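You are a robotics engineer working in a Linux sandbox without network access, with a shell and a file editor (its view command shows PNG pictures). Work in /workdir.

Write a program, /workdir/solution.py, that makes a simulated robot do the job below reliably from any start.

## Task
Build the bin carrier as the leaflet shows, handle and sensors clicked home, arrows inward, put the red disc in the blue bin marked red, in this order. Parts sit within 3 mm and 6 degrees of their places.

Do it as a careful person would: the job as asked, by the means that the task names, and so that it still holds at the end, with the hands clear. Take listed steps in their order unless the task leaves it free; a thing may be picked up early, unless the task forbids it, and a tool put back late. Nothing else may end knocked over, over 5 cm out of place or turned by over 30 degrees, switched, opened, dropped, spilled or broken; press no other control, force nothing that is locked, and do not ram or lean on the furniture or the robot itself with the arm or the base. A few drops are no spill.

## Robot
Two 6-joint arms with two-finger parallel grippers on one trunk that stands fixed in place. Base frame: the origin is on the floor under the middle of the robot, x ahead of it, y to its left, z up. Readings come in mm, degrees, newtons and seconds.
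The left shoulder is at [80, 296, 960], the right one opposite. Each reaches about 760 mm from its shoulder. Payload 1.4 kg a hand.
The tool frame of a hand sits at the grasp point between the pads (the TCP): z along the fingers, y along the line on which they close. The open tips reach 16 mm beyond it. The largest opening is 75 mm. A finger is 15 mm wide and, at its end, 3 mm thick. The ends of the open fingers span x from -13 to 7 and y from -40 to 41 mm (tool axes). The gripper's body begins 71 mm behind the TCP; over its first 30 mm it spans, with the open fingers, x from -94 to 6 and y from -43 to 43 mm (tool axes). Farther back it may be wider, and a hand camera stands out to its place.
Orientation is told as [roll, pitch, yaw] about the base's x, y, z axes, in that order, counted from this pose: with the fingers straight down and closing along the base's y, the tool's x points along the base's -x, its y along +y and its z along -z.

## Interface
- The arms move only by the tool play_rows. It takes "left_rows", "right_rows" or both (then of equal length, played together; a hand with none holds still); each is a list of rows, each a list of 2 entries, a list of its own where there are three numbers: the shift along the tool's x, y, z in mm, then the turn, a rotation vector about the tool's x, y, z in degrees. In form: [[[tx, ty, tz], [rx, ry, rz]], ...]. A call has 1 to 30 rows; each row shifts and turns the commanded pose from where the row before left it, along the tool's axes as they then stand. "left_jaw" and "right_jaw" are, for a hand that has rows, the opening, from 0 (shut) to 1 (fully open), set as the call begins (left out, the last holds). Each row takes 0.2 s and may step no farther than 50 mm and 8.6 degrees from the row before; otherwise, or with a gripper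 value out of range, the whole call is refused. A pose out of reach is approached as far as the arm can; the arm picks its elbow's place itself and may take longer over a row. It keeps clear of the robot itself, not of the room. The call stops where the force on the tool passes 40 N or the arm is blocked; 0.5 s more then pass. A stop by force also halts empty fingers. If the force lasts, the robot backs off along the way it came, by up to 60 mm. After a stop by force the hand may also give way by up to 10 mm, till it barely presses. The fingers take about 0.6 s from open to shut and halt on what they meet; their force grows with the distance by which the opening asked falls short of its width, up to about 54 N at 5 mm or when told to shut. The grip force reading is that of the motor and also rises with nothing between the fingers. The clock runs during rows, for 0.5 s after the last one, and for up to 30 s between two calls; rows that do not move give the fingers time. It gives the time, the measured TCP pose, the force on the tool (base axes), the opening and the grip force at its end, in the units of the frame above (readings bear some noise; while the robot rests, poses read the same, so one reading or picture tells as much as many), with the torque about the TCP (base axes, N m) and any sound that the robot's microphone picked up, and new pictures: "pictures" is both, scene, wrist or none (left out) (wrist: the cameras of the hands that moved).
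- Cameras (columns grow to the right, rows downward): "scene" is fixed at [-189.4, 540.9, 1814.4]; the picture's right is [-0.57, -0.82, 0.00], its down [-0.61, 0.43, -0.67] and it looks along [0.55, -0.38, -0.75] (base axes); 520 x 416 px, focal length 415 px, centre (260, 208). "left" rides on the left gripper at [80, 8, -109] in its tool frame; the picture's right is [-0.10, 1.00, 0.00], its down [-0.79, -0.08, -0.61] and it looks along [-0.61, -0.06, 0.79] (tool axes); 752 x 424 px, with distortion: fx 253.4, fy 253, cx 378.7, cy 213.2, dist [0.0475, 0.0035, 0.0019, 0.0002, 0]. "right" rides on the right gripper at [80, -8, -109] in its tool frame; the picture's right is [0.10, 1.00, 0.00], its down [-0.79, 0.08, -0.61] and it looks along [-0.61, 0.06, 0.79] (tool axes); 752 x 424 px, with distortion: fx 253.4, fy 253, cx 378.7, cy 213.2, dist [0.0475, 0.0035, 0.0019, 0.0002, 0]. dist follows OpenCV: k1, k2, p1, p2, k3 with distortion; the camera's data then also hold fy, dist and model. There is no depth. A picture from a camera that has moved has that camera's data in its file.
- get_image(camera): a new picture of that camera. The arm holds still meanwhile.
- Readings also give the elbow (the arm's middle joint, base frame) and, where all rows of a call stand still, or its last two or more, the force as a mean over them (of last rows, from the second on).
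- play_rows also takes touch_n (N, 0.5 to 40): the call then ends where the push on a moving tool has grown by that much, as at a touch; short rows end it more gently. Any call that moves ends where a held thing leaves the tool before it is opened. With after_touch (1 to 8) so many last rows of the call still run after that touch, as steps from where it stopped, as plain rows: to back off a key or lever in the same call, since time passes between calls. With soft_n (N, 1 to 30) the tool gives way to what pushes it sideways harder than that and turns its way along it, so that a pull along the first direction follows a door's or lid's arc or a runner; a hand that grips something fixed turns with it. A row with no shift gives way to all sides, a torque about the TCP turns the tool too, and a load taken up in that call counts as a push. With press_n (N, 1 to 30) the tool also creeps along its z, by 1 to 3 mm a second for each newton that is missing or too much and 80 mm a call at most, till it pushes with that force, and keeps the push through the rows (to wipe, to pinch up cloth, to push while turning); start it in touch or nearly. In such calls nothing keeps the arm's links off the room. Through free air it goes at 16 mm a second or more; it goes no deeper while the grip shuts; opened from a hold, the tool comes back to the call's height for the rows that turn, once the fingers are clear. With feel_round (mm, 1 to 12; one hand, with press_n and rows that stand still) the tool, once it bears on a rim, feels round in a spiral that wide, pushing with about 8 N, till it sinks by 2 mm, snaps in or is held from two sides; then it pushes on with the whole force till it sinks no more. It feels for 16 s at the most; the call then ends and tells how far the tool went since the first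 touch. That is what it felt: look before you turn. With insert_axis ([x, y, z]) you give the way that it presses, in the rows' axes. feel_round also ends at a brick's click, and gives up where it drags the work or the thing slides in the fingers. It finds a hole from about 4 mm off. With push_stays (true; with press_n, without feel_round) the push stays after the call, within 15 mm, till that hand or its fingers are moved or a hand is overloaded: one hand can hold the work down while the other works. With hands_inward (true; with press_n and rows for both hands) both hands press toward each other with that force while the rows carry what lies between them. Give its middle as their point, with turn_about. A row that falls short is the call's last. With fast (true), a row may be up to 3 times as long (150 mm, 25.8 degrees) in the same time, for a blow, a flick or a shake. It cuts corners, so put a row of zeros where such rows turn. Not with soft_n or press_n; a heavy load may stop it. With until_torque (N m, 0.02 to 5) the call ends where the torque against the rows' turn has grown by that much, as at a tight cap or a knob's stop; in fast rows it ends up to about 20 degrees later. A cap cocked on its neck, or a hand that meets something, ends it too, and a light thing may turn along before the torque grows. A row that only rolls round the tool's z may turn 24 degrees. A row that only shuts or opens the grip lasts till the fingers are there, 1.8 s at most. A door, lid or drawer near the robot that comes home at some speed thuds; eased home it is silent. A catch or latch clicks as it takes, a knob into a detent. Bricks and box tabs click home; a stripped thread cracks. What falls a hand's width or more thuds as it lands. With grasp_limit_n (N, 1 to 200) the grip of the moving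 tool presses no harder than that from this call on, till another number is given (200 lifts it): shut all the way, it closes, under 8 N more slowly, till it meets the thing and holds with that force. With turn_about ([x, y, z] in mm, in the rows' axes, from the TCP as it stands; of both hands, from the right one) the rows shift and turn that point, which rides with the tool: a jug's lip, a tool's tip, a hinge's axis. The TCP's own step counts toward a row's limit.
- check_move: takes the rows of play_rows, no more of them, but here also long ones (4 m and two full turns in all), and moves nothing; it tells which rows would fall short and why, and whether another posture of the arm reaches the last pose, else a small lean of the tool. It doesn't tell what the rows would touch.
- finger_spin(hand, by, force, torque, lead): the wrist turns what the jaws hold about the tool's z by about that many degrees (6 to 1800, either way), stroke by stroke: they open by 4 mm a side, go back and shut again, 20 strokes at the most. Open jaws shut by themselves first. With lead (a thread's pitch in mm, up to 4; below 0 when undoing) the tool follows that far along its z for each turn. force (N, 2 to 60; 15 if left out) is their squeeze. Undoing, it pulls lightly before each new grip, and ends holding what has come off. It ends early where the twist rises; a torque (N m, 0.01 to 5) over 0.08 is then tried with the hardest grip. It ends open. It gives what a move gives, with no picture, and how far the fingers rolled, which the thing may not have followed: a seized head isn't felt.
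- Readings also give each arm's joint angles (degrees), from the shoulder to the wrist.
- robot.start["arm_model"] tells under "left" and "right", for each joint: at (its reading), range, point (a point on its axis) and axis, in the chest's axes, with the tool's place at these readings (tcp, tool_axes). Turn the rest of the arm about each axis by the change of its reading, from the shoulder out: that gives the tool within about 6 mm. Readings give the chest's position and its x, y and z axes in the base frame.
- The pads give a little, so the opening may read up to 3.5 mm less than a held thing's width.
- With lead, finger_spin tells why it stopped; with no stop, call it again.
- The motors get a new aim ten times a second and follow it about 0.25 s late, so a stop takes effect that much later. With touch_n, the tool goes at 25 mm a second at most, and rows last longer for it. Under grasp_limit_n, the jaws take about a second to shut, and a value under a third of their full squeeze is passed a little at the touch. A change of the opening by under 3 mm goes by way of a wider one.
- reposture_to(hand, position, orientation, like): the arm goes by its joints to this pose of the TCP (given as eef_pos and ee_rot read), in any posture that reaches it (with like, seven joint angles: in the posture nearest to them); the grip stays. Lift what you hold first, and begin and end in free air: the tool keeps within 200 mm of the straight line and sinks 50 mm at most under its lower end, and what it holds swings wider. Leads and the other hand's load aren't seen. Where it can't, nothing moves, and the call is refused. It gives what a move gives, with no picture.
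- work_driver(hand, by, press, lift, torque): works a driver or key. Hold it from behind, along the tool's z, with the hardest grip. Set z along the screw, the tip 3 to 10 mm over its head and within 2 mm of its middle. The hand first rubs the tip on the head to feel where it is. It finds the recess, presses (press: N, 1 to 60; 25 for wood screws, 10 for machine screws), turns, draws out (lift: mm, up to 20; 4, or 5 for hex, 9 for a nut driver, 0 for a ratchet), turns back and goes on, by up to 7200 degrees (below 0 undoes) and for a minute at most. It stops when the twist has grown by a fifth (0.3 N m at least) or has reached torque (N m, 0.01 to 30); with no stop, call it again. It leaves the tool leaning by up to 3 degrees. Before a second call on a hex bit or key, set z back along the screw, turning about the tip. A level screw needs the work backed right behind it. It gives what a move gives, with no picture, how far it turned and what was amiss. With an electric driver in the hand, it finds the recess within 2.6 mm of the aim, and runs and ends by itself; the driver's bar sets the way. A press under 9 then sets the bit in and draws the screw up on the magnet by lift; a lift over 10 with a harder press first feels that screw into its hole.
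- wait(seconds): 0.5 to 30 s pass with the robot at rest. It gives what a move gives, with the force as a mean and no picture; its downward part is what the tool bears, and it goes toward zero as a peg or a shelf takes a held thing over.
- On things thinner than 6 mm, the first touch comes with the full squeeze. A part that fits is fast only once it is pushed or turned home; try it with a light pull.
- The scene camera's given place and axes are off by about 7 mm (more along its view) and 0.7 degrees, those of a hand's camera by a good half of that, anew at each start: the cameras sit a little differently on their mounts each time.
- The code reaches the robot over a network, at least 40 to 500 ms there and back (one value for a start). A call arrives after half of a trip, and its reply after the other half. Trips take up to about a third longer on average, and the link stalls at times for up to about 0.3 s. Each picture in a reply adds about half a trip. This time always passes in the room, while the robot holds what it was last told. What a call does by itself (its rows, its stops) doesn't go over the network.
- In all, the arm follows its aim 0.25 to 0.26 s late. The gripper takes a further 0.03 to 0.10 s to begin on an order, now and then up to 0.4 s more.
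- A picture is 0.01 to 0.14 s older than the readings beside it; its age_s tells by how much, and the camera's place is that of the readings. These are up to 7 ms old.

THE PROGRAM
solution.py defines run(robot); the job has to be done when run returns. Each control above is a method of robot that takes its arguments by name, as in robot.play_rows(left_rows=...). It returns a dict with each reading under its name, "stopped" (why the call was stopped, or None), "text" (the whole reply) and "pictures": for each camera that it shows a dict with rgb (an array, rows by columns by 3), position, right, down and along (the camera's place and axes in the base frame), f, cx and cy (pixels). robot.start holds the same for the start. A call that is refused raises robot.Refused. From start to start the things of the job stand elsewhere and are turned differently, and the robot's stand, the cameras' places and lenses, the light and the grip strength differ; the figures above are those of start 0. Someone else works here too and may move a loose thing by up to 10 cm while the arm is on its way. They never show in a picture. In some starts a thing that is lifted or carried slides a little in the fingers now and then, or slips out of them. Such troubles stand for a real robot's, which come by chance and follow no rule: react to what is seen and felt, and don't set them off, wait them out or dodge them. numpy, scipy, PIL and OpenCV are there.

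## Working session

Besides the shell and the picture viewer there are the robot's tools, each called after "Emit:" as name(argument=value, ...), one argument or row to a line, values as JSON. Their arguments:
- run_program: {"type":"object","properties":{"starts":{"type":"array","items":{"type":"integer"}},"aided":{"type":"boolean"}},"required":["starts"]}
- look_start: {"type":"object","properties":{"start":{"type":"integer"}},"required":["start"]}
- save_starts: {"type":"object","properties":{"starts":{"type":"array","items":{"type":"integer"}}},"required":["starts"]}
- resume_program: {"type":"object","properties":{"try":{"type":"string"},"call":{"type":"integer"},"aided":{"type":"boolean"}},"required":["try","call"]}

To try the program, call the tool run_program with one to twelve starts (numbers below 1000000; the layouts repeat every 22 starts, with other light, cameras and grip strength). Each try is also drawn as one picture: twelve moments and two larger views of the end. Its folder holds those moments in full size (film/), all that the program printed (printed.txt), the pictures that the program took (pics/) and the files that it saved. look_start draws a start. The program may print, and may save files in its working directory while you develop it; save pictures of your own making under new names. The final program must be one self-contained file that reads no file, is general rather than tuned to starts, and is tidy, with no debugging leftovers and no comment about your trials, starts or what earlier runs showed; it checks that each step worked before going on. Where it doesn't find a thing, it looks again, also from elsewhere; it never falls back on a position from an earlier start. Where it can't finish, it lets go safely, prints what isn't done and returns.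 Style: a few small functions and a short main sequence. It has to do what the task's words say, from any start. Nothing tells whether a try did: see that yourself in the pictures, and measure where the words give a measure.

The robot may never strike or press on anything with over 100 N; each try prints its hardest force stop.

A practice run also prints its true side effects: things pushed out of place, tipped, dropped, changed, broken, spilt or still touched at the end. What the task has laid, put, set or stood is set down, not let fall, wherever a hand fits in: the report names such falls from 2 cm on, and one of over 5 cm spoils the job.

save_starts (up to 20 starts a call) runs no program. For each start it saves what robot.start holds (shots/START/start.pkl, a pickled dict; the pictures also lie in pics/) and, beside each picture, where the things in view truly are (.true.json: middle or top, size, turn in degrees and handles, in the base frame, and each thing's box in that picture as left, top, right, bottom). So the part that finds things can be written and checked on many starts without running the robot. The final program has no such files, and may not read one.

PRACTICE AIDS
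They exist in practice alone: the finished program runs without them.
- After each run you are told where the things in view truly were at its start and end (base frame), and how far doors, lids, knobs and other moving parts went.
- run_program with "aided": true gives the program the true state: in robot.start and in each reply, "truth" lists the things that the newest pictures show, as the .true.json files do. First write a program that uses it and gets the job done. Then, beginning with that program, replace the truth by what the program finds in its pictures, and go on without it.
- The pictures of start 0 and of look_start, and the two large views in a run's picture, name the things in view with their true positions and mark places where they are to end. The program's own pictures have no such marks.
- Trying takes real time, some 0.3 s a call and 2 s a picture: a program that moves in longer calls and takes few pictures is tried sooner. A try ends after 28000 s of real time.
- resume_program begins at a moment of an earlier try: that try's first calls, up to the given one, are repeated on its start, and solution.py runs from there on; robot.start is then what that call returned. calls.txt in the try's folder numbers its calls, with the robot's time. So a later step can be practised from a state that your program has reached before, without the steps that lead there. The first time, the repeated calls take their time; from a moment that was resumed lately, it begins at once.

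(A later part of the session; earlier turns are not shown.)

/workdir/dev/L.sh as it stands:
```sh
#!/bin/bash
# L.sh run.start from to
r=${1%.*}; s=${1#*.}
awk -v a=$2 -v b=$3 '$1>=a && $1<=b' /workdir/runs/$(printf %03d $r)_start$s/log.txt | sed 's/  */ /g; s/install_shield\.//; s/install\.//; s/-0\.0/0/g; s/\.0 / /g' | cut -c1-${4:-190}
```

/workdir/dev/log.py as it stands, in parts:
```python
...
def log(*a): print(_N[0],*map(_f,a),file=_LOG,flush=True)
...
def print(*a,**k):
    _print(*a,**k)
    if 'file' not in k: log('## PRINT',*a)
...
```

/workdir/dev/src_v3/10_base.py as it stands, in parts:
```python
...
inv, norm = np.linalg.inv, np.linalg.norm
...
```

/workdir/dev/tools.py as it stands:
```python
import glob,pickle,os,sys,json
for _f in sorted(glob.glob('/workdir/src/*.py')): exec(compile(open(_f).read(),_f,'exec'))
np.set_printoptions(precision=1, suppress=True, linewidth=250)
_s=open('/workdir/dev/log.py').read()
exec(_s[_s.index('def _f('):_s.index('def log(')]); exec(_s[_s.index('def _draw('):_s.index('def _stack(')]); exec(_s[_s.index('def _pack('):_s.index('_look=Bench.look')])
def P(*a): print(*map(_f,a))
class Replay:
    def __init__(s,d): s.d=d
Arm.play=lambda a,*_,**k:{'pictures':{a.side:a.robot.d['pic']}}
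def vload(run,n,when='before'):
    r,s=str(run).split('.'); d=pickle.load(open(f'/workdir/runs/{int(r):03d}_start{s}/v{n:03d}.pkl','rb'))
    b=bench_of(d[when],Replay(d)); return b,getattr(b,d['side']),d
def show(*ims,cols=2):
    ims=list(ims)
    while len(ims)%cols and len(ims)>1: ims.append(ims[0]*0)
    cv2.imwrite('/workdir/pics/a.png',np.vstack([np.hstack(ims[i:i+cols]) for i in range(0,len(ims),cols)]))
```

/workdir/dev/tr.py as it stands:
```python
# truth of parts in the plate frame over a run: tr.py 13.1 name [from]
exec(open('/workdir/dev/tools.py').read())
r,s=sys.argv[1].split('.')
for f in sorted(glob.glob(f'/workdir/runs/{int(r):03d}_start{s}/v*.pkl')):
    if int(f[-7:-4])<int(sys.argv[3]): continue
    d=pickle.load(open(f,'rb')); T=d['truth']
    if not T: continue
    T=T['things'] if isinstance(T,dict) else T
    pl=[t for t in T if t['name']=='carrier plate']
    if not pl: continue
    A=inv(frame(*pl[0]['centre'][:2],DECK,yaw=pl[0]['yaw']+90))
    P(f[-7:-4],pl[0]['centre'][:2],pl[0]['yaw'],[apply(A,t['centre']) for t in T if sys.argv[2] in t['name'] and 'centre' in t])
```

```bash
cd /workdir && dev/L.sh 18.8 252 330 175 | cut -c1-175 | sed 's/insert\.//; s/watch_shield\.//' | grep -v "view\|jaw r\|travel r\|look r"; python3 dev/tr.py 18.8 'splash shield' 260 | head -22
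```

```text
252 pick.pinch.jaw l <415.4 425.9 1029.4 -0.5 -19.5 0.0> w 32.8 F [-0.6 -0.1 -0.9]
253 pick.pinch.travel l <485.5 104 1005.5 -6.4 13.3 80.7> w 32.8 F [-9.8 3.6 -3.7]
254 pick.pinch.travel l <487 64.2 997.3 -1 15.1 92.3> w 32.8 F [-2.3 1.2 -1.5]
255 look l local [-2.2 2.2 -3 0.6 0.6 0.3] pl:0.67/407 sh:0.04/59
256 pinch.settle.move l <485.1 65 982.1 0.2 14.4 92.7> w 32.8 F [7.6 -2.7 2.4]
257 pinch.settle.move l <483 63.2 984.6 0.3 15 92.7> w 32.8 F [-5.2 2.9 -2.5]
258 pinch.settle.move l <483.6 62.9 925.8 0 15.1 92.7> w 32.8 F [2.1 -0.2 1.5]
259 pinch.settle.move l <483.3 64.2 924.4 0.1 15.1 92.8> w 32.8 F [1.2 -0.4 0.7]
260 pick.pinch.jaw l <485.7 63.8 924.4 -0.6 15.2 92.6> w 2.7 F [3 -0.3 0.5]
261 look l local [-1.8 1.6 -1.1 0.4 0.3 -0.3] pl:0.64/353 sh:0.00/25
262 lift_shield.settle.move l <486.3 62.5 927.8 -1.1 15.6 92.0> w 2.7 F [6.2 -0.9 -1.1] off [6.9 1.4 1.8 -0.2 -1.1 2.4]
263 lift_shield.settle.move l <486.2 62.3 927.5 -1 15.5 92.1> w 2.7 F [3.7 -0.6 -3.0] off [6.8 1.3 1.3 -0.1 -1 2.4]
264 lift_shield.settle.move l <486.1 62.2 927.4 -0.8 15.5 92.1> w 2.7 F [1.9 1.5 -2.3] off [6.4 1.2 1.2 -0.1 -0.8 2.4]
265 lift_shield.settle.move l <487 63.1 927.5 -0.8 15.6 92.6> w 2.7 F [8.3 -2.2 -2.5] off [8 2 1.4 -0.1 -0.8 2.9]
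266 lift_shield.settle.move l <485.6 62.6 926.7 -0.8 15.6 92.4> w 2.7 F [-5.1 2.6 -4.9] off [6.3 1.5 0.7 -0.1 -0.8 2.7]
267 look l local [-0.8 2.1 -1.6 0.4 0.1 -0.4] pl:0.63/352 sh:0.00/25 off [7.5 2.2 0.5 -0.1 -1.1 2.7] grip <0 -69.1 64.7 0 15.3 -90.0>
268 lift_shield.settle.move l <487.5 62.8 926.6 -1.2 15.5 92.1> w 2.7 F [-2.7 2.1 -4.1] off [8.3 2.2 0.5 -0.1 -1.2 2.6]
269 lift_shield.settle.move l <487.3 62.7 926.8 -1.1 15.5 92.2> w 2.7 F [1.5 0 -2.1] off [8.1 2.1 0.7 -0.1 -1.1 2.7]
270 look l local [-1.1 1.9 -1.8 0.4 0.2 -0.5] pl:0.64/352 sh:0.00/25 off [7.5 2.1 0.4 -0.1 -0.9 2.6] grip <0 -69.1 64.7 0 15.3 -90.0>
271 lift_shield.settle.move l <487.8 62.7 929 -0.7 15.4 92.2> w 2.7 F [-2.3 1.3 -3.7] off [7.8 2.3 2.8 0 -0.6 2.5]
272 lift_shield.settle.move l <487.4 62.1 930 -0.7 15.4 92.4> w 2.7 F [4.6 -0.1 -4.9] off [7.6 1.8 3.7 0 -0.6 2.7]
273 look l local [-0.9 2 -3 0.4 0.4 -0.5] pl:0.61/333 sh:0.00/25 off [7.7 2.1 2.4 0 -0.5 2.8] grip <0 -69.1 64.7 0 15.3 -90.0>
274 lift_shield.settle.move l <488 62.3 938.1 -0.7 15.3 92.4> w 2.7 F [1.4 0 -3.5] off [8.3 2.4 11.7 0.1 -0.7 2.8]
275 lift_shield.settle.move l <487.6 62.5 938.6 -0.7 15.3 92.3> w 2.7 F [2.7 0 -5.2] off [7.8 2.6 12.2 0.1 -0.7 2.7]
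276 look l local [-1.2 1.2 -2.3 0.6 0.2 -0.5] pl:0.61/353 sh:0.00/25 off [7.6 2 12.5 0.2 -0.8 2.7] grip <0 -69.1 64.7 0 15.3 -90.0>
277 lift_shield.settle.move l <487.5 62.2 948.7 -0.8 15.1 92.3> w 2.7 F [-0.4 0.3 -3.6] off [7.7 2.4 22.1 0.3 -0.7 2.7]
278 lift_shield.settle.move l <488.1 63.4 950.3 -1 15.3 92.4> w 2.7 F [10.5 -2.4 -1.4] off [8.6 3.4 23.9 0.1 -0.9 2.8]
279 look l local [-1.3 1.1 -2.2 0.5 0.3 -0.4] pl:0.63/363 sh:0.00/25 off [7.8 2 23.3 0.1 -1 2.8] grip <0 -69.1 64.7 0 15.3 -90.0>
280 lift_shield.settle.move l <487.1 61.8 957.2 -1.1 15.3 92.4> w 2.7 F [-1.3 1.1 -4.4] off [7.7 1.8 30.8 0.1 -1.1 2.8]
281 lift_shield.settle.move l <486.8 62 959 -1.1 15.4 92.5> w 2.7 F [4.6 -0.9 -2.3] off [7.6 1.9 32.8 0 -1.1 2.9]
282 look l local [-1 0.9 -2 0.6 0.3 -0.4] pl:0.65/364 sh:0.00/25 off [7.8 1.9 32.7 0.1 -1 2.9] grip <0 -69.1 64.7 0 15.3 -90.0>
283 lift_shield.settle.move l <484.6 63 973.8 -0.7 15.1 92.5> w 2.7 F [-6.4 2.3 -5.6] off [4.7 3.1 47.2 0.3 -0.7 2.7]
284 look l local [-1.1 0.6 -1.8 0.4 0.5 -0.3] pl:0.61/382 sh:0.00/25 off [4.4 3 47.9 0.1 -0.5 2.8] grip <0 -69.1 64.7 0 15.3 -90.0>
285 lift_shield.settle.move l <481.6 64.3 1025.5 -2 16.4 92.3> w 2.7 F [-9.1 2.2 -8.5] off [3.2 3.1 100.4 -0.9 -1.9 2.8]
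286 look l local [-2.9 0.3 -1.4 0.5 0.3 0.2] pl:0.72/498 sh:0.00/25 off [2.2 1.8 101.2 -0.9 -2.2 2.7] grip <0 -69.1 64.7 0 15.3 -90.0>
287 carry.travel l <483.8 60.7 985.6 -0.5 15.3 90.8> w 2.7 F [-0.9 -0.3 -2.4] off [1.5 -0.5 59.2 0.1 -0.5 0.3]
288 carry.move l <484.4 60.6 976.3 -0.2 15.2 90.8> w 2.7 F [1.5 -0.8 -2.1] off [1.8 -0.5 49.7 0.2 -0.2 0.2]
291 look l local [-2 0.7 -2 0.5 0.5 -0.1] pl:0.64/400 sh:0.00/25 off [1.9 0.5 48.9 0.2 0 0.3] grip <0 -69.1 64.7 0 15.3 -90.0>
292 ## WATCH <0 -67.2 64.7 0 15.3 -90.0> off [1.9 -1.8 49.2 0.2 0 -1.2]
293 engage.dab l <481.4 63.5 966.1 -0.5 15.4 91.5> w 2.7 F [8.6 -2.6 2.9] off [-0.3 0.4 40.2 -0.1 -0.5 -0.2]
294 engage.move l <480.7 62.9 964.2 -0.4 15.1 91.4> w 2.7 F [-3.6 1.4 -1.2] off [-1.3 0.1 37.9 0.2 -0.4 -0.3]
295 carry.move l <483.4 62.2 975.6 -0.4 15.3 91.5> w 2.7 F [-2.7 0.3 -4.1] off [1.6 -0.8 49.6 0 -0.4 -0.2]
298 look l local [-2.4 2.4 -1.9 0.4 0.5 0.3] pl:0.65/401 sh:0.00/25 off [1.4 2.8 49.6 0 -0.4 1.2] grip <0 -67.2 64.7 0 15.3 -90.0>
299 ## WATCH <0 -69.3 64.5 0 15.8 -90.0> off [1.6 -0.9 49.3 0.6 -0.4 0.1]
300 engage.dab l <484.3 62.8 963.9 -0.4 16.5 91.7> w 2.7 F [-1.5 0.1 -2.6] off [2.7 -3.1 38.9 -0.5 -0.4 0]
301 engage.dab l <480.8 65.1 965.3 -0.1 15.8 91.8> w 2.7 F [2.2 -0.4 0.0] off [-1.1 -0.1 39.5 0.2 -0.1 0.0]
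302 engage.move l <480.8 64.9 964.3 -0.3 15.8 91.6> w 2.7 F [3 -2.4 1.9] off [-1.1 -0.3 38.5 0.2 -0.3 -0.1]
303 carry.move l <482.1 63.1 976.9 -0.4 15.9 91.6> w 2.7 F [-8.8 3.9 -5.6] off [0.3 -2.2 51.2 0.1 -0.4 -0.1]
306 look l local [-2.2 2.4 -2.4 0.4 0.5 0.4] pl:0.66/401 sh:0.00/25 off [1.1 0.7 51.2 0.1 -0.5 1.2] grip <0 -69.3 64.5 0 15.8 -90.0>
307 ## WATCH <0 -69.6 64.4 0 16.8 -90.0> off [1.4 -0.5 50.3 1 -0.4 0.1]
308 engage.dab l <481.6 65.9 964.9 -0.3 16.5 91.8> w 2.7 F [2.6 -1.4 1.0] off [-0.1 0.6 39 0.4 -0.3 0.1]
309 engage.move l <481.5 66.2 964.1 -0.3 16.4 91.7> w 2.7 F [2.2 -1.7 2.0] off [-0.4 1 38.1 0.5 -0.3 0]
310 carry.move l <482.3 65.3 975.2 -0.3 16.8 91.8> w 2.7 F [-6.8 0.8 -5.6] off [0.5 -0.3 49.7 0.1 -0.3 0.1]
313 look l local [-2.3 2.4 -2.2 0.4 0.4 0.3] pl:0.65/393 sh:0.00/25 off [0 1.3 50.1 0 -0.4 1.1] grip <0 -69.6 64.4 0 16.8 -90.0>
314 ## WATCH <0 -69.6 64.6 0 17.2 -90.0> off [0.3 -0.4 49.4 0.4 -0.4 0.1]
315 engage.dab l <483.8 61.5 964.7 -0.7 17.6 91.6> w 2.7 F [0.9 0.5 -2.0] off [2.3 -4.7 39.4 -0.3 -0.7 0]
316 engage.dab l <479.9 64.8 964.8 0.2 17.1 91.9> w 2.7 F [-4.7 0.7 -1.8] off [-2.5 -0.9 39 0.2 0.2 0.0]
317 engage.dab l <481.3 63.5 964.3 0.2 17.1 91.8> w 2.7 F [-2 0 -1.7] off [-1.2 -2.2 38.5 0.2 0.2 -0.1]
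318 engage.dab l <481.3 64.5 964.2 0 17.2 91.7> w 2.7 F [-7.4 1.6 -2.4] off [-1.1 -1.3 38.5 0.1 0 -0.1]
319 engage.move l <481.1 64.6 963.4 0.2 17.1 91.7> w 2.7 F [-7.9 1.8 -3.3] off [-1.5 -1.1 37.5 0.2 0.2 -0.2]
320 carry.move l <482.2 65.9 975.2 -0.2 17.3 91.9> w 2.7 F [8.5 -3.3 -1.3] off [0.4 0 49.6 0 -0.2 0.1]
323 look l local [-2 2.8 -2.4 0.4 0.4 0.3] pl:0.65/393 sh:0.00/25 off [-0.1 1.7 48.7 0.1 -0.2 1.0] grip <0 -69.6 64.6 0 17.2 -90.0>
324 ## WATCH <0 -70 64.4 0 18.1 -90.0> off [0.1 0.7 47.8 1 -0.1 0.0]
325 engage.dab l <484.8 61.9 963.4 -0.5 18.9 91.5> w 2.7 F [2.3 0.1 -0.1] off [3 -4.9 38.9 -0.7 -0.5 -0.1]
326 engage.dab l <482.5 65.7 964.9 0.2 17.9 91.9> w 2.7 F [3 0 0.7] off [0 -0.1 39.2 0.3 0.2 0.1]
327 engage.dab l <483.1 66.9 964.9 0.1 18 91.8> w 2.7 F [6.7 -2.4 4.4] off [0.7 1.1 39.3 0.2 0.1 0]
328 engage.move l <482.4 66.8 963.9 0 18 91.7> w 2.7 F [-1.9 -0.8 0.6] off [0 1 38.3 0.2 0 -0.1]
329 carry.move l <481.7 65.4 973.8 -0.2 18.2 91.7> w 2.7 F [-4 1.3 -4.4] off [-0.4 -0.7 48.4 0 -0.2 0]
261 [408.0 -5.0] -89.0 [[92.0 -0.6 50.0]]
267 [408.0 -5.0] -89.0 [[93.0 -0.6 50.0]]
270 [408.0 -5.0] -89.0 [[94.0 -0.6 50.0]]
273 [408.0 -5.0] -89.0 [[94.0 -0.6 52.0]]
276 [408.0 -5.0] -89.0 [[94.0 -1.6 62.0]]
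279 [408.0 -5.0] -89.0 [[94.0 -0.6 73.0]]
282 [408.0 -5.0] -89.0 [[94.0 -0.6 83.0]]
284 [408.0 -5.0] -89.0 [[91.0 0.4 98.0]]
286 [408.0 -5.0] -89.0 [[87.0 -0.5 150.0]]
291 [408.0 -5.0] -89.0 [[89.0 -2.6 99.0]]
292 [408.0 -5.0] -89.0 [[89.0 -2.6 99.0]]
298 [408.0 -5.0] -89.0 [[88.0 -1.5 99.0]]
299 [408.0 -5.0] -89.0 [[88.0 -1.5 99.0]]
306 [408.0 -5.0] -89.0 [[88.0 -1.5 99.0]]
307 [408.0 -5.0] -89.0 [[88.0 -1.5 100.0]]
313 [408.0 -5.0] -89.0 [[87.0 -1.5 99.0]]
314 [408.0 -5.0] -89.0 [[87.0 -1.5 99.0]]
323 [408.0 -5.0] -89.0 [[87.0 -0.5 97.0]]
324 [408.0 -5.0] -89.0 [[87.0 -0.5 97.0]]
332 [408.0 -5.0] -89.0 [[87.0 -0.5 96.0]]
333 [408.0 -5.0] -89.0 [[87.0 -0.5 96.0]]
342 [408.0 -5.0] -89.0 [[89.0 -1.6 101.0]]
```

```bash
cd /workdir && dev/L.sh 18.8 176 211 175 | cut -c1-175 | sed 's/insert\.//; s/watch_shield\.//' | grep -v "view\|jaw r\|travel r\|look r"; python3 dev/tr.py 18.8 'carrier bin' 175 | head -12
```

```text
177 pick.pinch.jaw l <273.3 329.6 1000 0.2 -9.8 0.1> w 33.6 F [0.6 -0.2 0.4]
178 pick.pinch.travel l <550.3 363.8 991.9 10.3 15 -83.7> w 33.6 F [-2.9 0.6 -0.6]
179 look l local [-0.6 0.6 -1.4 -0.6 0.2 0.2] pl:0.96/104 G:0.78/130 W:0.64/126 sh:0.19/77
180 pinch.settle.move l <558.9 363.3 981.6 10.3 14.9 -83.7> w 33.6 F [-2.6 0.1 -2.9]
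181 pinch.settle.move l <555.7 363.5 975.4 8.9 15.1 -84.1> w 33.6 F [3.1 0 0.0]
182 pinch.settle.move l <559.7 363.4 980 10 15 -84.2> w 33.6 F [8.3 -1 2.0]
183 pinch.settle.move l <559.4 364.4 981.2 10.2 15 -83.8> w 33.6 F [-3 1.3 -2.0]
184 pinch.settle.move l <551.3 363.4 974.5 7.8 15.4 -84.8> w 33.6 F [-7.2 1 -4.0]
185 pinch.settle.move l <555.7 363.5 922.1 2.5 14.8 -85.9> w 33.6 F [2.9 -0.9 -0.3]
186 pinch.settle.move l <555.9 362.4 916.3 1.9 15 -86.3> w 33.6 F [9.6 -1.5 1.2]
187 pinch.settle.move l <556 364.2 916.1 1.9 14.9 -85.8> w 33.6 F [-8.1 0.7 -3.3]
188 pinch.settle.move l <556.9 364.5 915.7 2 14.9 -85.9> w 33.6 F [1.6 -1.1 0.9]
189 pinch.settle.move l <558.2 364.6 916.3 2.4 14.7 -85.8> w 33.6 F [-8.3 -0.4 -1.8]
190 pick.pinch.jaw l <556.7 364.7 914.8 2 14.7 -85.5> w 2.7 F [-0.3 -1.1 -0.2]
191 look l local [-6.5 -2.5 -1.3 0 0 -0.8] pl:0.60/17 G:0.58/102 W:0.13/39 sh:0.06/21
192 lift_shield.settle.move l <551 360.4 916.9 3.1 15.4 -86.4> w 2.7 F [12.5 -1.4 -1.5] off [64.7 442.9 -4.8 4.5 0.3 -177.0]
193 lift_shield.settle.move l <550 361.2 916.5 3.1 15.4 -86.2> w 2.7 F [14.4 -1.8 0.6] off [63.5 443.7 -5.2 4.5 0.4 -176.8]
194 lift_shield.settle.move l <548.2 360.7 915.7 2.7 15.5 -86.3> w 2.7 F [-7.9 0.5 -4.8] off [61.3 443.3 -5.8 4.1 0.5 -176.8]
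195 lift_shield.settle.move l <546.9 361.4 916.2 2.3 15.4 -86.4> w 2.7 F [-0.7 1 -4.1] off [59.5 443.9 -5.4 3.3 0.4 -176.8]
196 lift_shield.settle.move l <546.6 361.8 915.4 2.2 15.4 -86.3> w 2.7 F [-5.8 1.9 -5.6] off [58.9 444.3 -6.2 3.2 0.4 -176.7]
197 lift_shield.settle.move l <546.7 361.8 916.1 2.5 15.3 -86.2> w 2.7 F [12.4 -1.2 0.7] off [59.3 444.2 -5.6 3.6 0.3 -176.7]
198 look l local [-6.5 -2.5 -1.3 0 0 -0.8] pl:0.15/9 G:0.50/104 W:0.48/50 sh:0.06/21 off [59.5 443.6 -5.8 3.5 0.4 -176.7] grip <0 -73.3 60 0 15.2 -90.0>
199 lift_shield.settle.move l <547.5 361.5 916.7 2.4 15.5 -86.5> w 2.7 F [-10.2 0.8 -5.1] off [60.3 444.1 -4.8 3.5 0.6 -176.9]
200 lift_shield.settle.move l <547.4 360.1 916.2 2.2 15.5 -86.5> w 2.7 F [-0.4 0.5 -3.5] off [60.1 442.7 -5.3 3.3 0.6 -176.9]
201 look l local [-6.5 -2.5 -1.3 0 0 -0.8] pl:0.29/18 G:0.45/100 W:0.46/49 sh:0.06/21 off [60.2 443.1 -5.3 3.3 0.4 -176.9] grip <0 -73.3 60 0 15.2 -90.0>
202 lift_shield.settle.move l <553 359.9 922.4 3.7 15.3 -85.7> w 2.7 F [-10.3 1.3 -4.8] off [66.7 442.4 0.7 5.5 0.3 -176.5]
203 lift_shield.settle.move l <552.7 360.2 923.5 4.1 15.2 -85.5> w 2.7 F [12.8 -0.6 -0.4] off [66.7 442.6 1.8 6.1 0.2 -176.4]
204 look l local [-6.5 -2.5 -1.3 0 0 -0.8] pl:0.66/17 G:0.18/46 W:0.50/51 sh:0.06/21 off [66.3 443 0.8 6 0.2 -176.3] grip <0 -73.3 60 0 15.2 -90.0>
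205 lift_shield.settle.move l <552 359.2 927.1 4.2 15.2 -85.7> w 2.7 F [7.3 0.2 -2.5] off [66.4 441.6 5.3 6.3 0.2 -176.6]
206 lift_shield.settle.move l <549.6 361.4 930.2 4.2 15.4 -85.5> w 2.7 F [14.7 -0.4 -2.0] off [63.8 444 8.7 6.3 0.5 -176.4]
207 look l local [-6.5 -2.5 -1.3 0 0 -0.8] pl:0.04/9 G:0.47/100 W:0.54/59 sh:0.06/21 off [63.4 443 8.3 6.3 0.5 -176.5] grip <0 -73.3 60 0 15.2 -90.0>
208 lift_shield.settle.move l <548.2 358.9 935.3 4.9 15.4 -85.6> w 2.7 F [-8.5 1.1 -5.8] off [63.5 441.6 13.9 7.3 0.6 -176.7]
209 lift_shield.settle.move l <547.5 359.3 938.8 4.9 15.6 -85.6> w 2.7 F [-6 0.6 -5.8] off [62.7 442.2 17.7 7.3 0.9 -176.7]
210 look l local [-6.5 -2.5 -1.3 0 0 -0.8] pl:0.42/50 G:0.46/100 W:0.43/61 sh:0.06/21 off [62.6 442.5 17.8 7.3 0.8 -176.6] grip <0 -73.3 60 0 15.2 -90.0>
211 lift_shield.settle.move l <547.4 359.1 943.5 5.6 15.7 -85.5> w 2.7 F [11.2 -0.4 -0.8] off [63.3 442 22.5 8.3 1 -176.6]
175 [408.0 -5.0] -89.0 [[29.0 570.6 33.0] [34.6 433.5 33.0] [40.2 296.3 33.0]]
179 [408.0 -5.0] -89.0 [[29.0 570.6 33.0] [34.6 433.5 33.0] [40.2 296.3 33.0]]
191 [408.0 -5.0] -89.0 [[35.9 568.5 33.0] [43.6 432.3 33.0] [50.2 295.2 33.0]]
198 [408.0 -5.0] -89.0 [[32.9 568.5 33.0] [40.6 432.4 33.0] [47.2 295.2 33.0]]
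201 [408.0 -5.0] -89.0 [[32.9 568.5 33.0] [40.6 432.4 33.0] [47.2 295.2 33.0]]
204 [408.0 -5.0] -89.0 [[37.9 568.4 33.0] [45.5 431.3 33.0] [54.2 295.1 33.0]]
207 [408.0 -5.0] -89.0 [[35.9 567.5 33.0] [43.5 431.3 33.0] [51.2 295.2 33.0]]
210 [408.0 -5.0] -89.0 [[35.9 567.5 33.0] [43.5 431.3 33.0] [51.2 295.2 33.0]]
213 [408.0 -5.0] -89.0 [[35.9 567.5 33.0] [43.5 431.3 33.0] [51.2 295.2 33.0]]
216 [408.0 -5.0] -89.0 [[35.9 567.5 33.0] [43.5 431.3 33.0] [51.2 295.2 33.0]]
219 [408.0 -5.0] -89.0 [[35.9 567.5 33.0] [43.5 431.3 33.0] [51.2 295.2 33.0]]
226 [408.0 -5.0] -89.0 [[35.9 567.5 33.0] [43.5 431.3 33.0] [51.2 295.2 33.0]]
```

```bash
cd /workdir && dev/L.sh 18.19 205 250 175 | cut -c1-175 | sed 's/insert\.//; s/watch_shield\.//' | grep -v "view\|jaw r\|travel r\|FOUND" | tail -32; python3 dev/tr.py 18.19 'splash shield' 205 | head -9; dev/L.sh 18.18 245 283 175 | cut -c1-175 | sed 's/insert\.//; s/watch_shield\.//' | grep -v "view\|jaw r\|travel r\|FOUND" | head -16
```

```text
220 ## WATCH <0 -67.3 64.5 0 14.6 -90.0> off [28.5 -6.1 45.4 0.7 -1.5 -2.8]
221 engage.dab l <482.2 53.9 964 -0.2 14.4 91.7> w 2.8 F [2.1 -0.7 2.6] off [2.6 2.8 37.9 0.3 -0.2 0.3]
222 engage.dab l <481.3 52.3 963.7 -0.2 14.4 91.5> w 2.8 F [2.8 -1 1.4] off [1.5 1.2 37.6 0.3 -0.2 0.1]
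223 engage.dab l <482.3 50.9 966 -0.4 15.5 91.6> w 2.8 F [7.8 -2.5 3.0] off [3 -1.4 41.2 -0.8 -0.5 0.2]
224 engage.dab l <481.8 50 965.6 0.2 15.4 91.6> w 2.8 F [8.3 -2.3 2.0] off [1.6 -2.2 40.6 -0.7 0.1 0.0]
225 engage.dab l <480.5 49.1 965.2 0.1 15.4 91.3> w 2.8 F [-1.1 1.5 -1.2] off [0.1 -3.2 40.3 -0.7 0 -0.2]
226 engage.dab l <477.3 53.1 958.1 1.3 13.6 91.6> w 2.8 F [-1.4 1 -2.4] off [-4.4 2.8 31.1 1 1.2 -0.2]
227 engage.move l <475.7 55.6 952.6 1.8 12.5 92.1> w 2.8 F [-0.8 0.3 -2.3] off [-6.2 6.7 24.3 2.2 1.8 0.2]
228 lower.settle.move l <479.4 53.2 952.2 0.8 14.1 91.4> w 2.8 F [-8.3 2.8 -4.6] off [-1.9 2.4 25.7 0.6 0.7 -0.3]
229 lower.settle.move l <478.9 52 951.9 0.5 14.4 91.3> w 2.8 F [3.1 -1.2 -1.8] off [-2.1 0.9 25.7 0.3 0.5 -0.3]
230 lower.settle.move l <478.8 51.9 951.7 0.4 14.4 91.3> w 2.8 F [0.8 -0.3 -3.2] off [-2 0.8 25.5 0.3 0.4 -0.3]
231 lower.settle.move l <478.5 51.7 952.7 0.4 14.4 91.4> w 2.8 F [-0.5 0.4 -3.6] off [-2.3 0.6 26.5 0.3 0.4 -0.2]
232 lower.settle.move l <479.2 52.3 952.6 0.2 14.6 91.4> w 2.8 F [-6.9 2 -6.5] off [-1.3 1 26.7 0.1 0.2 -0.1]
233 look l local [-4.2 3.2 -2.8 0.7 1.2 0.1] pl:0.61/387 sh:0.00/76 off [-3.4 5.5 27.7 0 0.5 1.6] grip <0 -67.3 64.5 0 14.6 -90.0>
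234 lower.dab l <476.6 52.2 929.7 1.9 15.3 91.6> w 2.8 F [0.7 1.4 2.0] off [-6.4 2.3 4.6 -0.6 1.8 0.9]
235 lower.dab l <477 52.2 931.1 2.1 14.8 91.4> w 2.8 F [4.4 -1 3.4] off [-6.6 2.9 5.4 -0.1 2 0.6]
236 lower.dab l <476.8 51.8 929.9 1.7 14.6 91.3> w 2.8 F [-3.1 3.5 0.5] off [-6.4 2.8 4 0.1 1.6 0.6]
237 lower.dab l <477.2 51.6 930.5 1.9 14.2 91.2> w 2.8 F [-1.8 3.4 2.9] off [-6.3 3 4.1 0.5 1.8 0.5]
238 lower.dab l <477.3 51.4 929 1.5 14.3 91.1> w 2.8 F [-1.6 3.9 4.8] off [-5.7 2.7 2.8 0.3 1.4 0.6]
239 lower.dab l <477.1 51.7 927.4 1.5 14.4 91.2> w 2.8 F [4.6 2.2 4.3] off [-5.9 2.8 1.3 0.2 1.4 0.6]
240 lower.dab l <477.3 52.2 926.3 1.8 14.2 91.0> w 2.8 F [-6.8 3.9 1.4] off [-6.3 3.5 0 0.4 1.7 0.4]
241 lower.dab l <477.6 52.1 926.1 1.6 14.2 90.9> w 2.8 F [-3 3.6 4.0] off [-5.9 3.6 -0.3 0.5 1.5 0.3]
242 carry.release.move l <477.3 54.2 926.8 2.2 14.2 91.7> w 2.8 F [5 -2 1.5]
243 carry.release.jaw l <477.7 53.4 926.3 2.1 14.2 91.6> w 14.6 F [0.8 -0.2 0.2]
244 carry.release.move l <486.2 49.2 1002.8 -0.4 15 90.7> w 14.6 F [8 -2.8 2.1]
246 is_home.travel l <344.7 -18.9 974.3 0.2 -9.4 0.3> w 14.6 F [3.4 -2.1 1.7]
247 look l local [-2.9 1.7 -1.9 0.4 0.2 1.6] pl:0.90/1121 G:0.61/112 sh:0.83/107
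247 ## HOME False shield [-3.6 0.7 0.2] <85 0.7 0.2 0 0 -178.9> 0.83/107
247 ## PLAN t=384 cpu=41 0 left shield [<0 -70 62 0 15 -90.0> 3] <479.7 -17.6 861.5 0.1 -0.1 -177.4> <88.6 0 0 0 0 180.0>
248 pick.pinch.jaw l <345.9 -19.8 974 0.2 -10.5 1.8> w 32.8 F [2.9 -1.9 0.5]
249 pick.pinch.travel l <477.4 52.5 995.5 0.1 14.6 92.4> w 32.8 F [5.2 -2.8 2.6]
250 look l local [-4.3 2.1 -2.6 0.7 1.3 1.4] pl:0.69/410 G:0.86/22 sh:0.00/96
206 [406.0 -17.0] -90.0 [[167.0 430.0 68.0]]
209 [406.0 -17.0] -90.0 [[167.0 431.0 77.0]]
212 [406.0 -17.0] -90.0 [[153.0 430.0 140.0]]
219 [406.0 -17.0] -90.0 [[112.0 -7.0 94.0]]
220 [406.0 -17.0] -90.0 [[112.0 -7.0 94.0]]
233 [406.0 -17.0] -90.0 [[84.0 0.0 76.0]]
247 [406.0 -17.0] -90.0 [[84.0 0.0 50.0]]
250 [406.0 -17.0] -90.0 [[84.0 0.0 50.0]]
255 [406.0 -17.0] -90.0 [[84.0 0.0 50.0]]
245 look l local [-9.8 0.6 -2.2 -1.2 -0.2 1.3] pl:0.92/105 G:0.79/153 W:0.86/157 sh:0.03/37 off [63.5 449 88.8 16.5 3.3 -176.9] grip <0 -70.3 61.9 0 14.9 -90.0>
246 pick.lift_shield.travel l <428.8 260.8 1023.3 5 15.9 -88.8> w 2.8 F [3.3 -1.8 -0.9] off [-52.1 344.3 101.1 -7.4 -1.6 178.9]
247 carry.travel l <393.3 133.2 1032 -6 -4.2 20.8> w 2.8 F [-2.7 1 -3.6] off [-133.1 121.3 89.2 13.2 -16.8 -68.7]
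248 carry.travel l <487.7 58.9 975.8 -0.1 14.7 90.8> w 2.8 F [-1.9 -1.3 -2.3] off [2.7 1.1 51.9 0.3 -0.2 0]
249 carry.move l <489 58.2 968 -0.2 14.7 90.8> w 2.8 F [5.5 -1.9 -0.1] off [4.2 0.5 44.1 0.3 -0.3 0.0]
252 look l local [-2.1 -1.1 -1.1 0.5 0.1 0.7] pl:0.66/437 sh:0.03/37 off [10.6 0.6 42.8 2 0.2 -0.7] grip <0 -70.3 61.9 0 14.9 -90.0>
253 look r local [0.4 -4.4 0.7 -0.1 0 1.1] pl:0.90/753 R:0.68/145 G:0.41/142 W:0.69/108 sh:0.03/37
253 ## WATCH <0 -69.9 62.4 0 14.8 -90.0> off [11.1 1.2 42.6 1.9 0.2 -1.0]
254 engage.dab l <491.2 59.4 955.7 -0.9 14.1 91.1> w 2.8 F [1 -1.2 -1.3] off [8 2.8 30.7 0.8 -0.9 0]
255 engage.move l <491.6 62 946.1 -0.3 13.2 91.2> w 2.8 F [-8.7 2.7 -5.3] off [7.8 6.3 20.2 1.7 -0.4 0.0]
256 lower.settle.move l <491.1 58.9 944.1 -0.4 14 91.1> w 2.8 F [-5.6 2 -5.3] off [7.2 2.3 19.1 0.9 -0.4 -0.1]
257 lower.settle.move l <490.1 57.6 951.9 -1.2 14.6 90.9> w 2.8 F [9.8 -2.3 0.4] off [7.2 0.4 27.7 0.3 -1.2 -0.1]
258 lower.settle.move l <489.2 58.2 952.5 -1.4 14.9 90.8> w 2.8 F [-5.2 2.8 -4.8] off [6.4 0.6 28.7 0 -1.4 -0.1]
259 lower.settle.move l <488.9 57.2 953.9 -1.5 15 90.8> w 2.8 F [8.1 -3.7 -2.6] off [6.2 -0.5 30.2 -0.1 -1.5 -0.1]
260 lower.settle.move l <488 57.6 953.5 -1.3 15 90.9> w 2.8 F [5.7 -0.9 -3.3] off [5.1 0 29.8 -0.1 -1.3 -0.1]
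261 look l local [0.6 0.1 -1.1 0.4 -0.2 0.6] pl:0.65/427 sh:0.03/37 off [8.2 2 29.7 -0.2 -1.6 0.4] grip <0 -69.9 62.4 0 14.8 -90.0>
```

```bash
cd /workdir && cat > dev/moves.py <<'E'
import glob,pickle,sys,re,numpy as np
for r in sys.argv[1:]:
  for D in sorted(glob.glob(f'/workdir/runs/{int(r):03d}_start*')):
    seen=[]; log=open(D+'/log.txt').read().split('\n'); out=[]; first=None
    for f in sorted(glob.glob(D+'/v*.pkl')):
        n=int(f[-7:-4]); d=pickle.load(open(f,'rb')); T=d['truth']
        if not T: continue
        T=T['things'] if isinstance(T,dict) else T
        plan=[l for l in log if '## PLAN' in l and int(l.split()[0])<n]
        cur=' '.join(plan[-1].split()[:1]+plan[-1].split()[6:8]) if plan else '-'
        held=any(a['held'] is not None for a in d['before']['arms'])
        for t in T:
            if 'centre' not in t or 'drawer' in t['name'] or 'door' in t['name']: continue
            c=np.array(t['centre']); same=[p for nm,p in seen if nm==t['name']]
            full={'bin guide':4,'bin sensor':3,'carrier bin':3}.get(t['name'],1)
            if not same or min(np.linalg.norm(c-p) for p in same)>12:
                if len(same)>=full and (abs(c[1])>240 or 'plate' in t['name']) and min(abs(c[2]-p[2]) for p in same[:full])<1.5: out.append(f"{n}:{t['name']}{c}({cur}{' held' if held else ''})")
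                seen.append((t['name'],c))
    print(D[-12:],*out)
E
python3 dev/moves.py 13 16 18 2>&1 | sed 's/carrier plate[^)]*(-)//; s/carrier bin[^)]*shield[^)]*)//g; s/splash shield[^)]*shield[^)]*)//g' | cut -c1-250
```

```text
s/013_start1 68: 143:bin guide[ 421. -325.  866.](140 right guide)
/013_start13 53: 179:splash shield[544. 440. 907.](140 right guide held) 179:carrier bin[414. 563. 895.](140 right guide held) 179:carrier bin[429. 427. 895.](140 right guide held) 179:carrier bin[445. 291. 895.](140 right guide held) 179:bin kit tra
s/013_start2 62: 186:splash shield[537. 438. 906.](150 right guide held) 186:carrier bin[410. 566. 895.](150 right guide held) 186:carrier bin[421. 429. 895.](150 right guide held) 186:carrier bin[433. 292. 895.](150 right guide held) 186:bin kit tra
s/013_start6 62: 188:splash shield[564. 415. 907.](150 right guide held) 188:carrier bin[449. 552. 895.](150 right guide held) 188:carrier bin[449. 415. 895.](150 right guide held) 188:carrier bin[450. 278. 895.](150 right guide held) 188:bin kit tra
/016_start13 54: 181: 181: 181: 181: 181:bin kit tray[452. 429. 866.](166 left shield held)
s/016_start2 61: 196: 196: 196: 196: 196:bin kit tray[452. 432. 866.](180 left shield held)
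s/016_start3 60: 264:bin sensor[ 384. -469.  865.](261 right sensor) 269:bin sensor[ 409. -458.  865.](261 right sensor)
s/016_start4 66: 196: 196: 196: 196: 196:bin kit tray[450. 434. 866.](180 left shield held)
s/016_start5 58:
s/016_start7 69:
/018_start10 63: 113:bin guide[ 394. -293.  866.](109 right guide)
/018_start11 66:
/018_start15 60:
/018_start16 61: 191:
/018_start17 57:
/018_start18 63: 398:bin sensor[ 380. -431.  865.](395 right sensor)
/018_start19 59: 206: 206: 206: 206:bin kit tray[489. 416. 866.](173 left shield held)
s/018_start8 59: 204:
```

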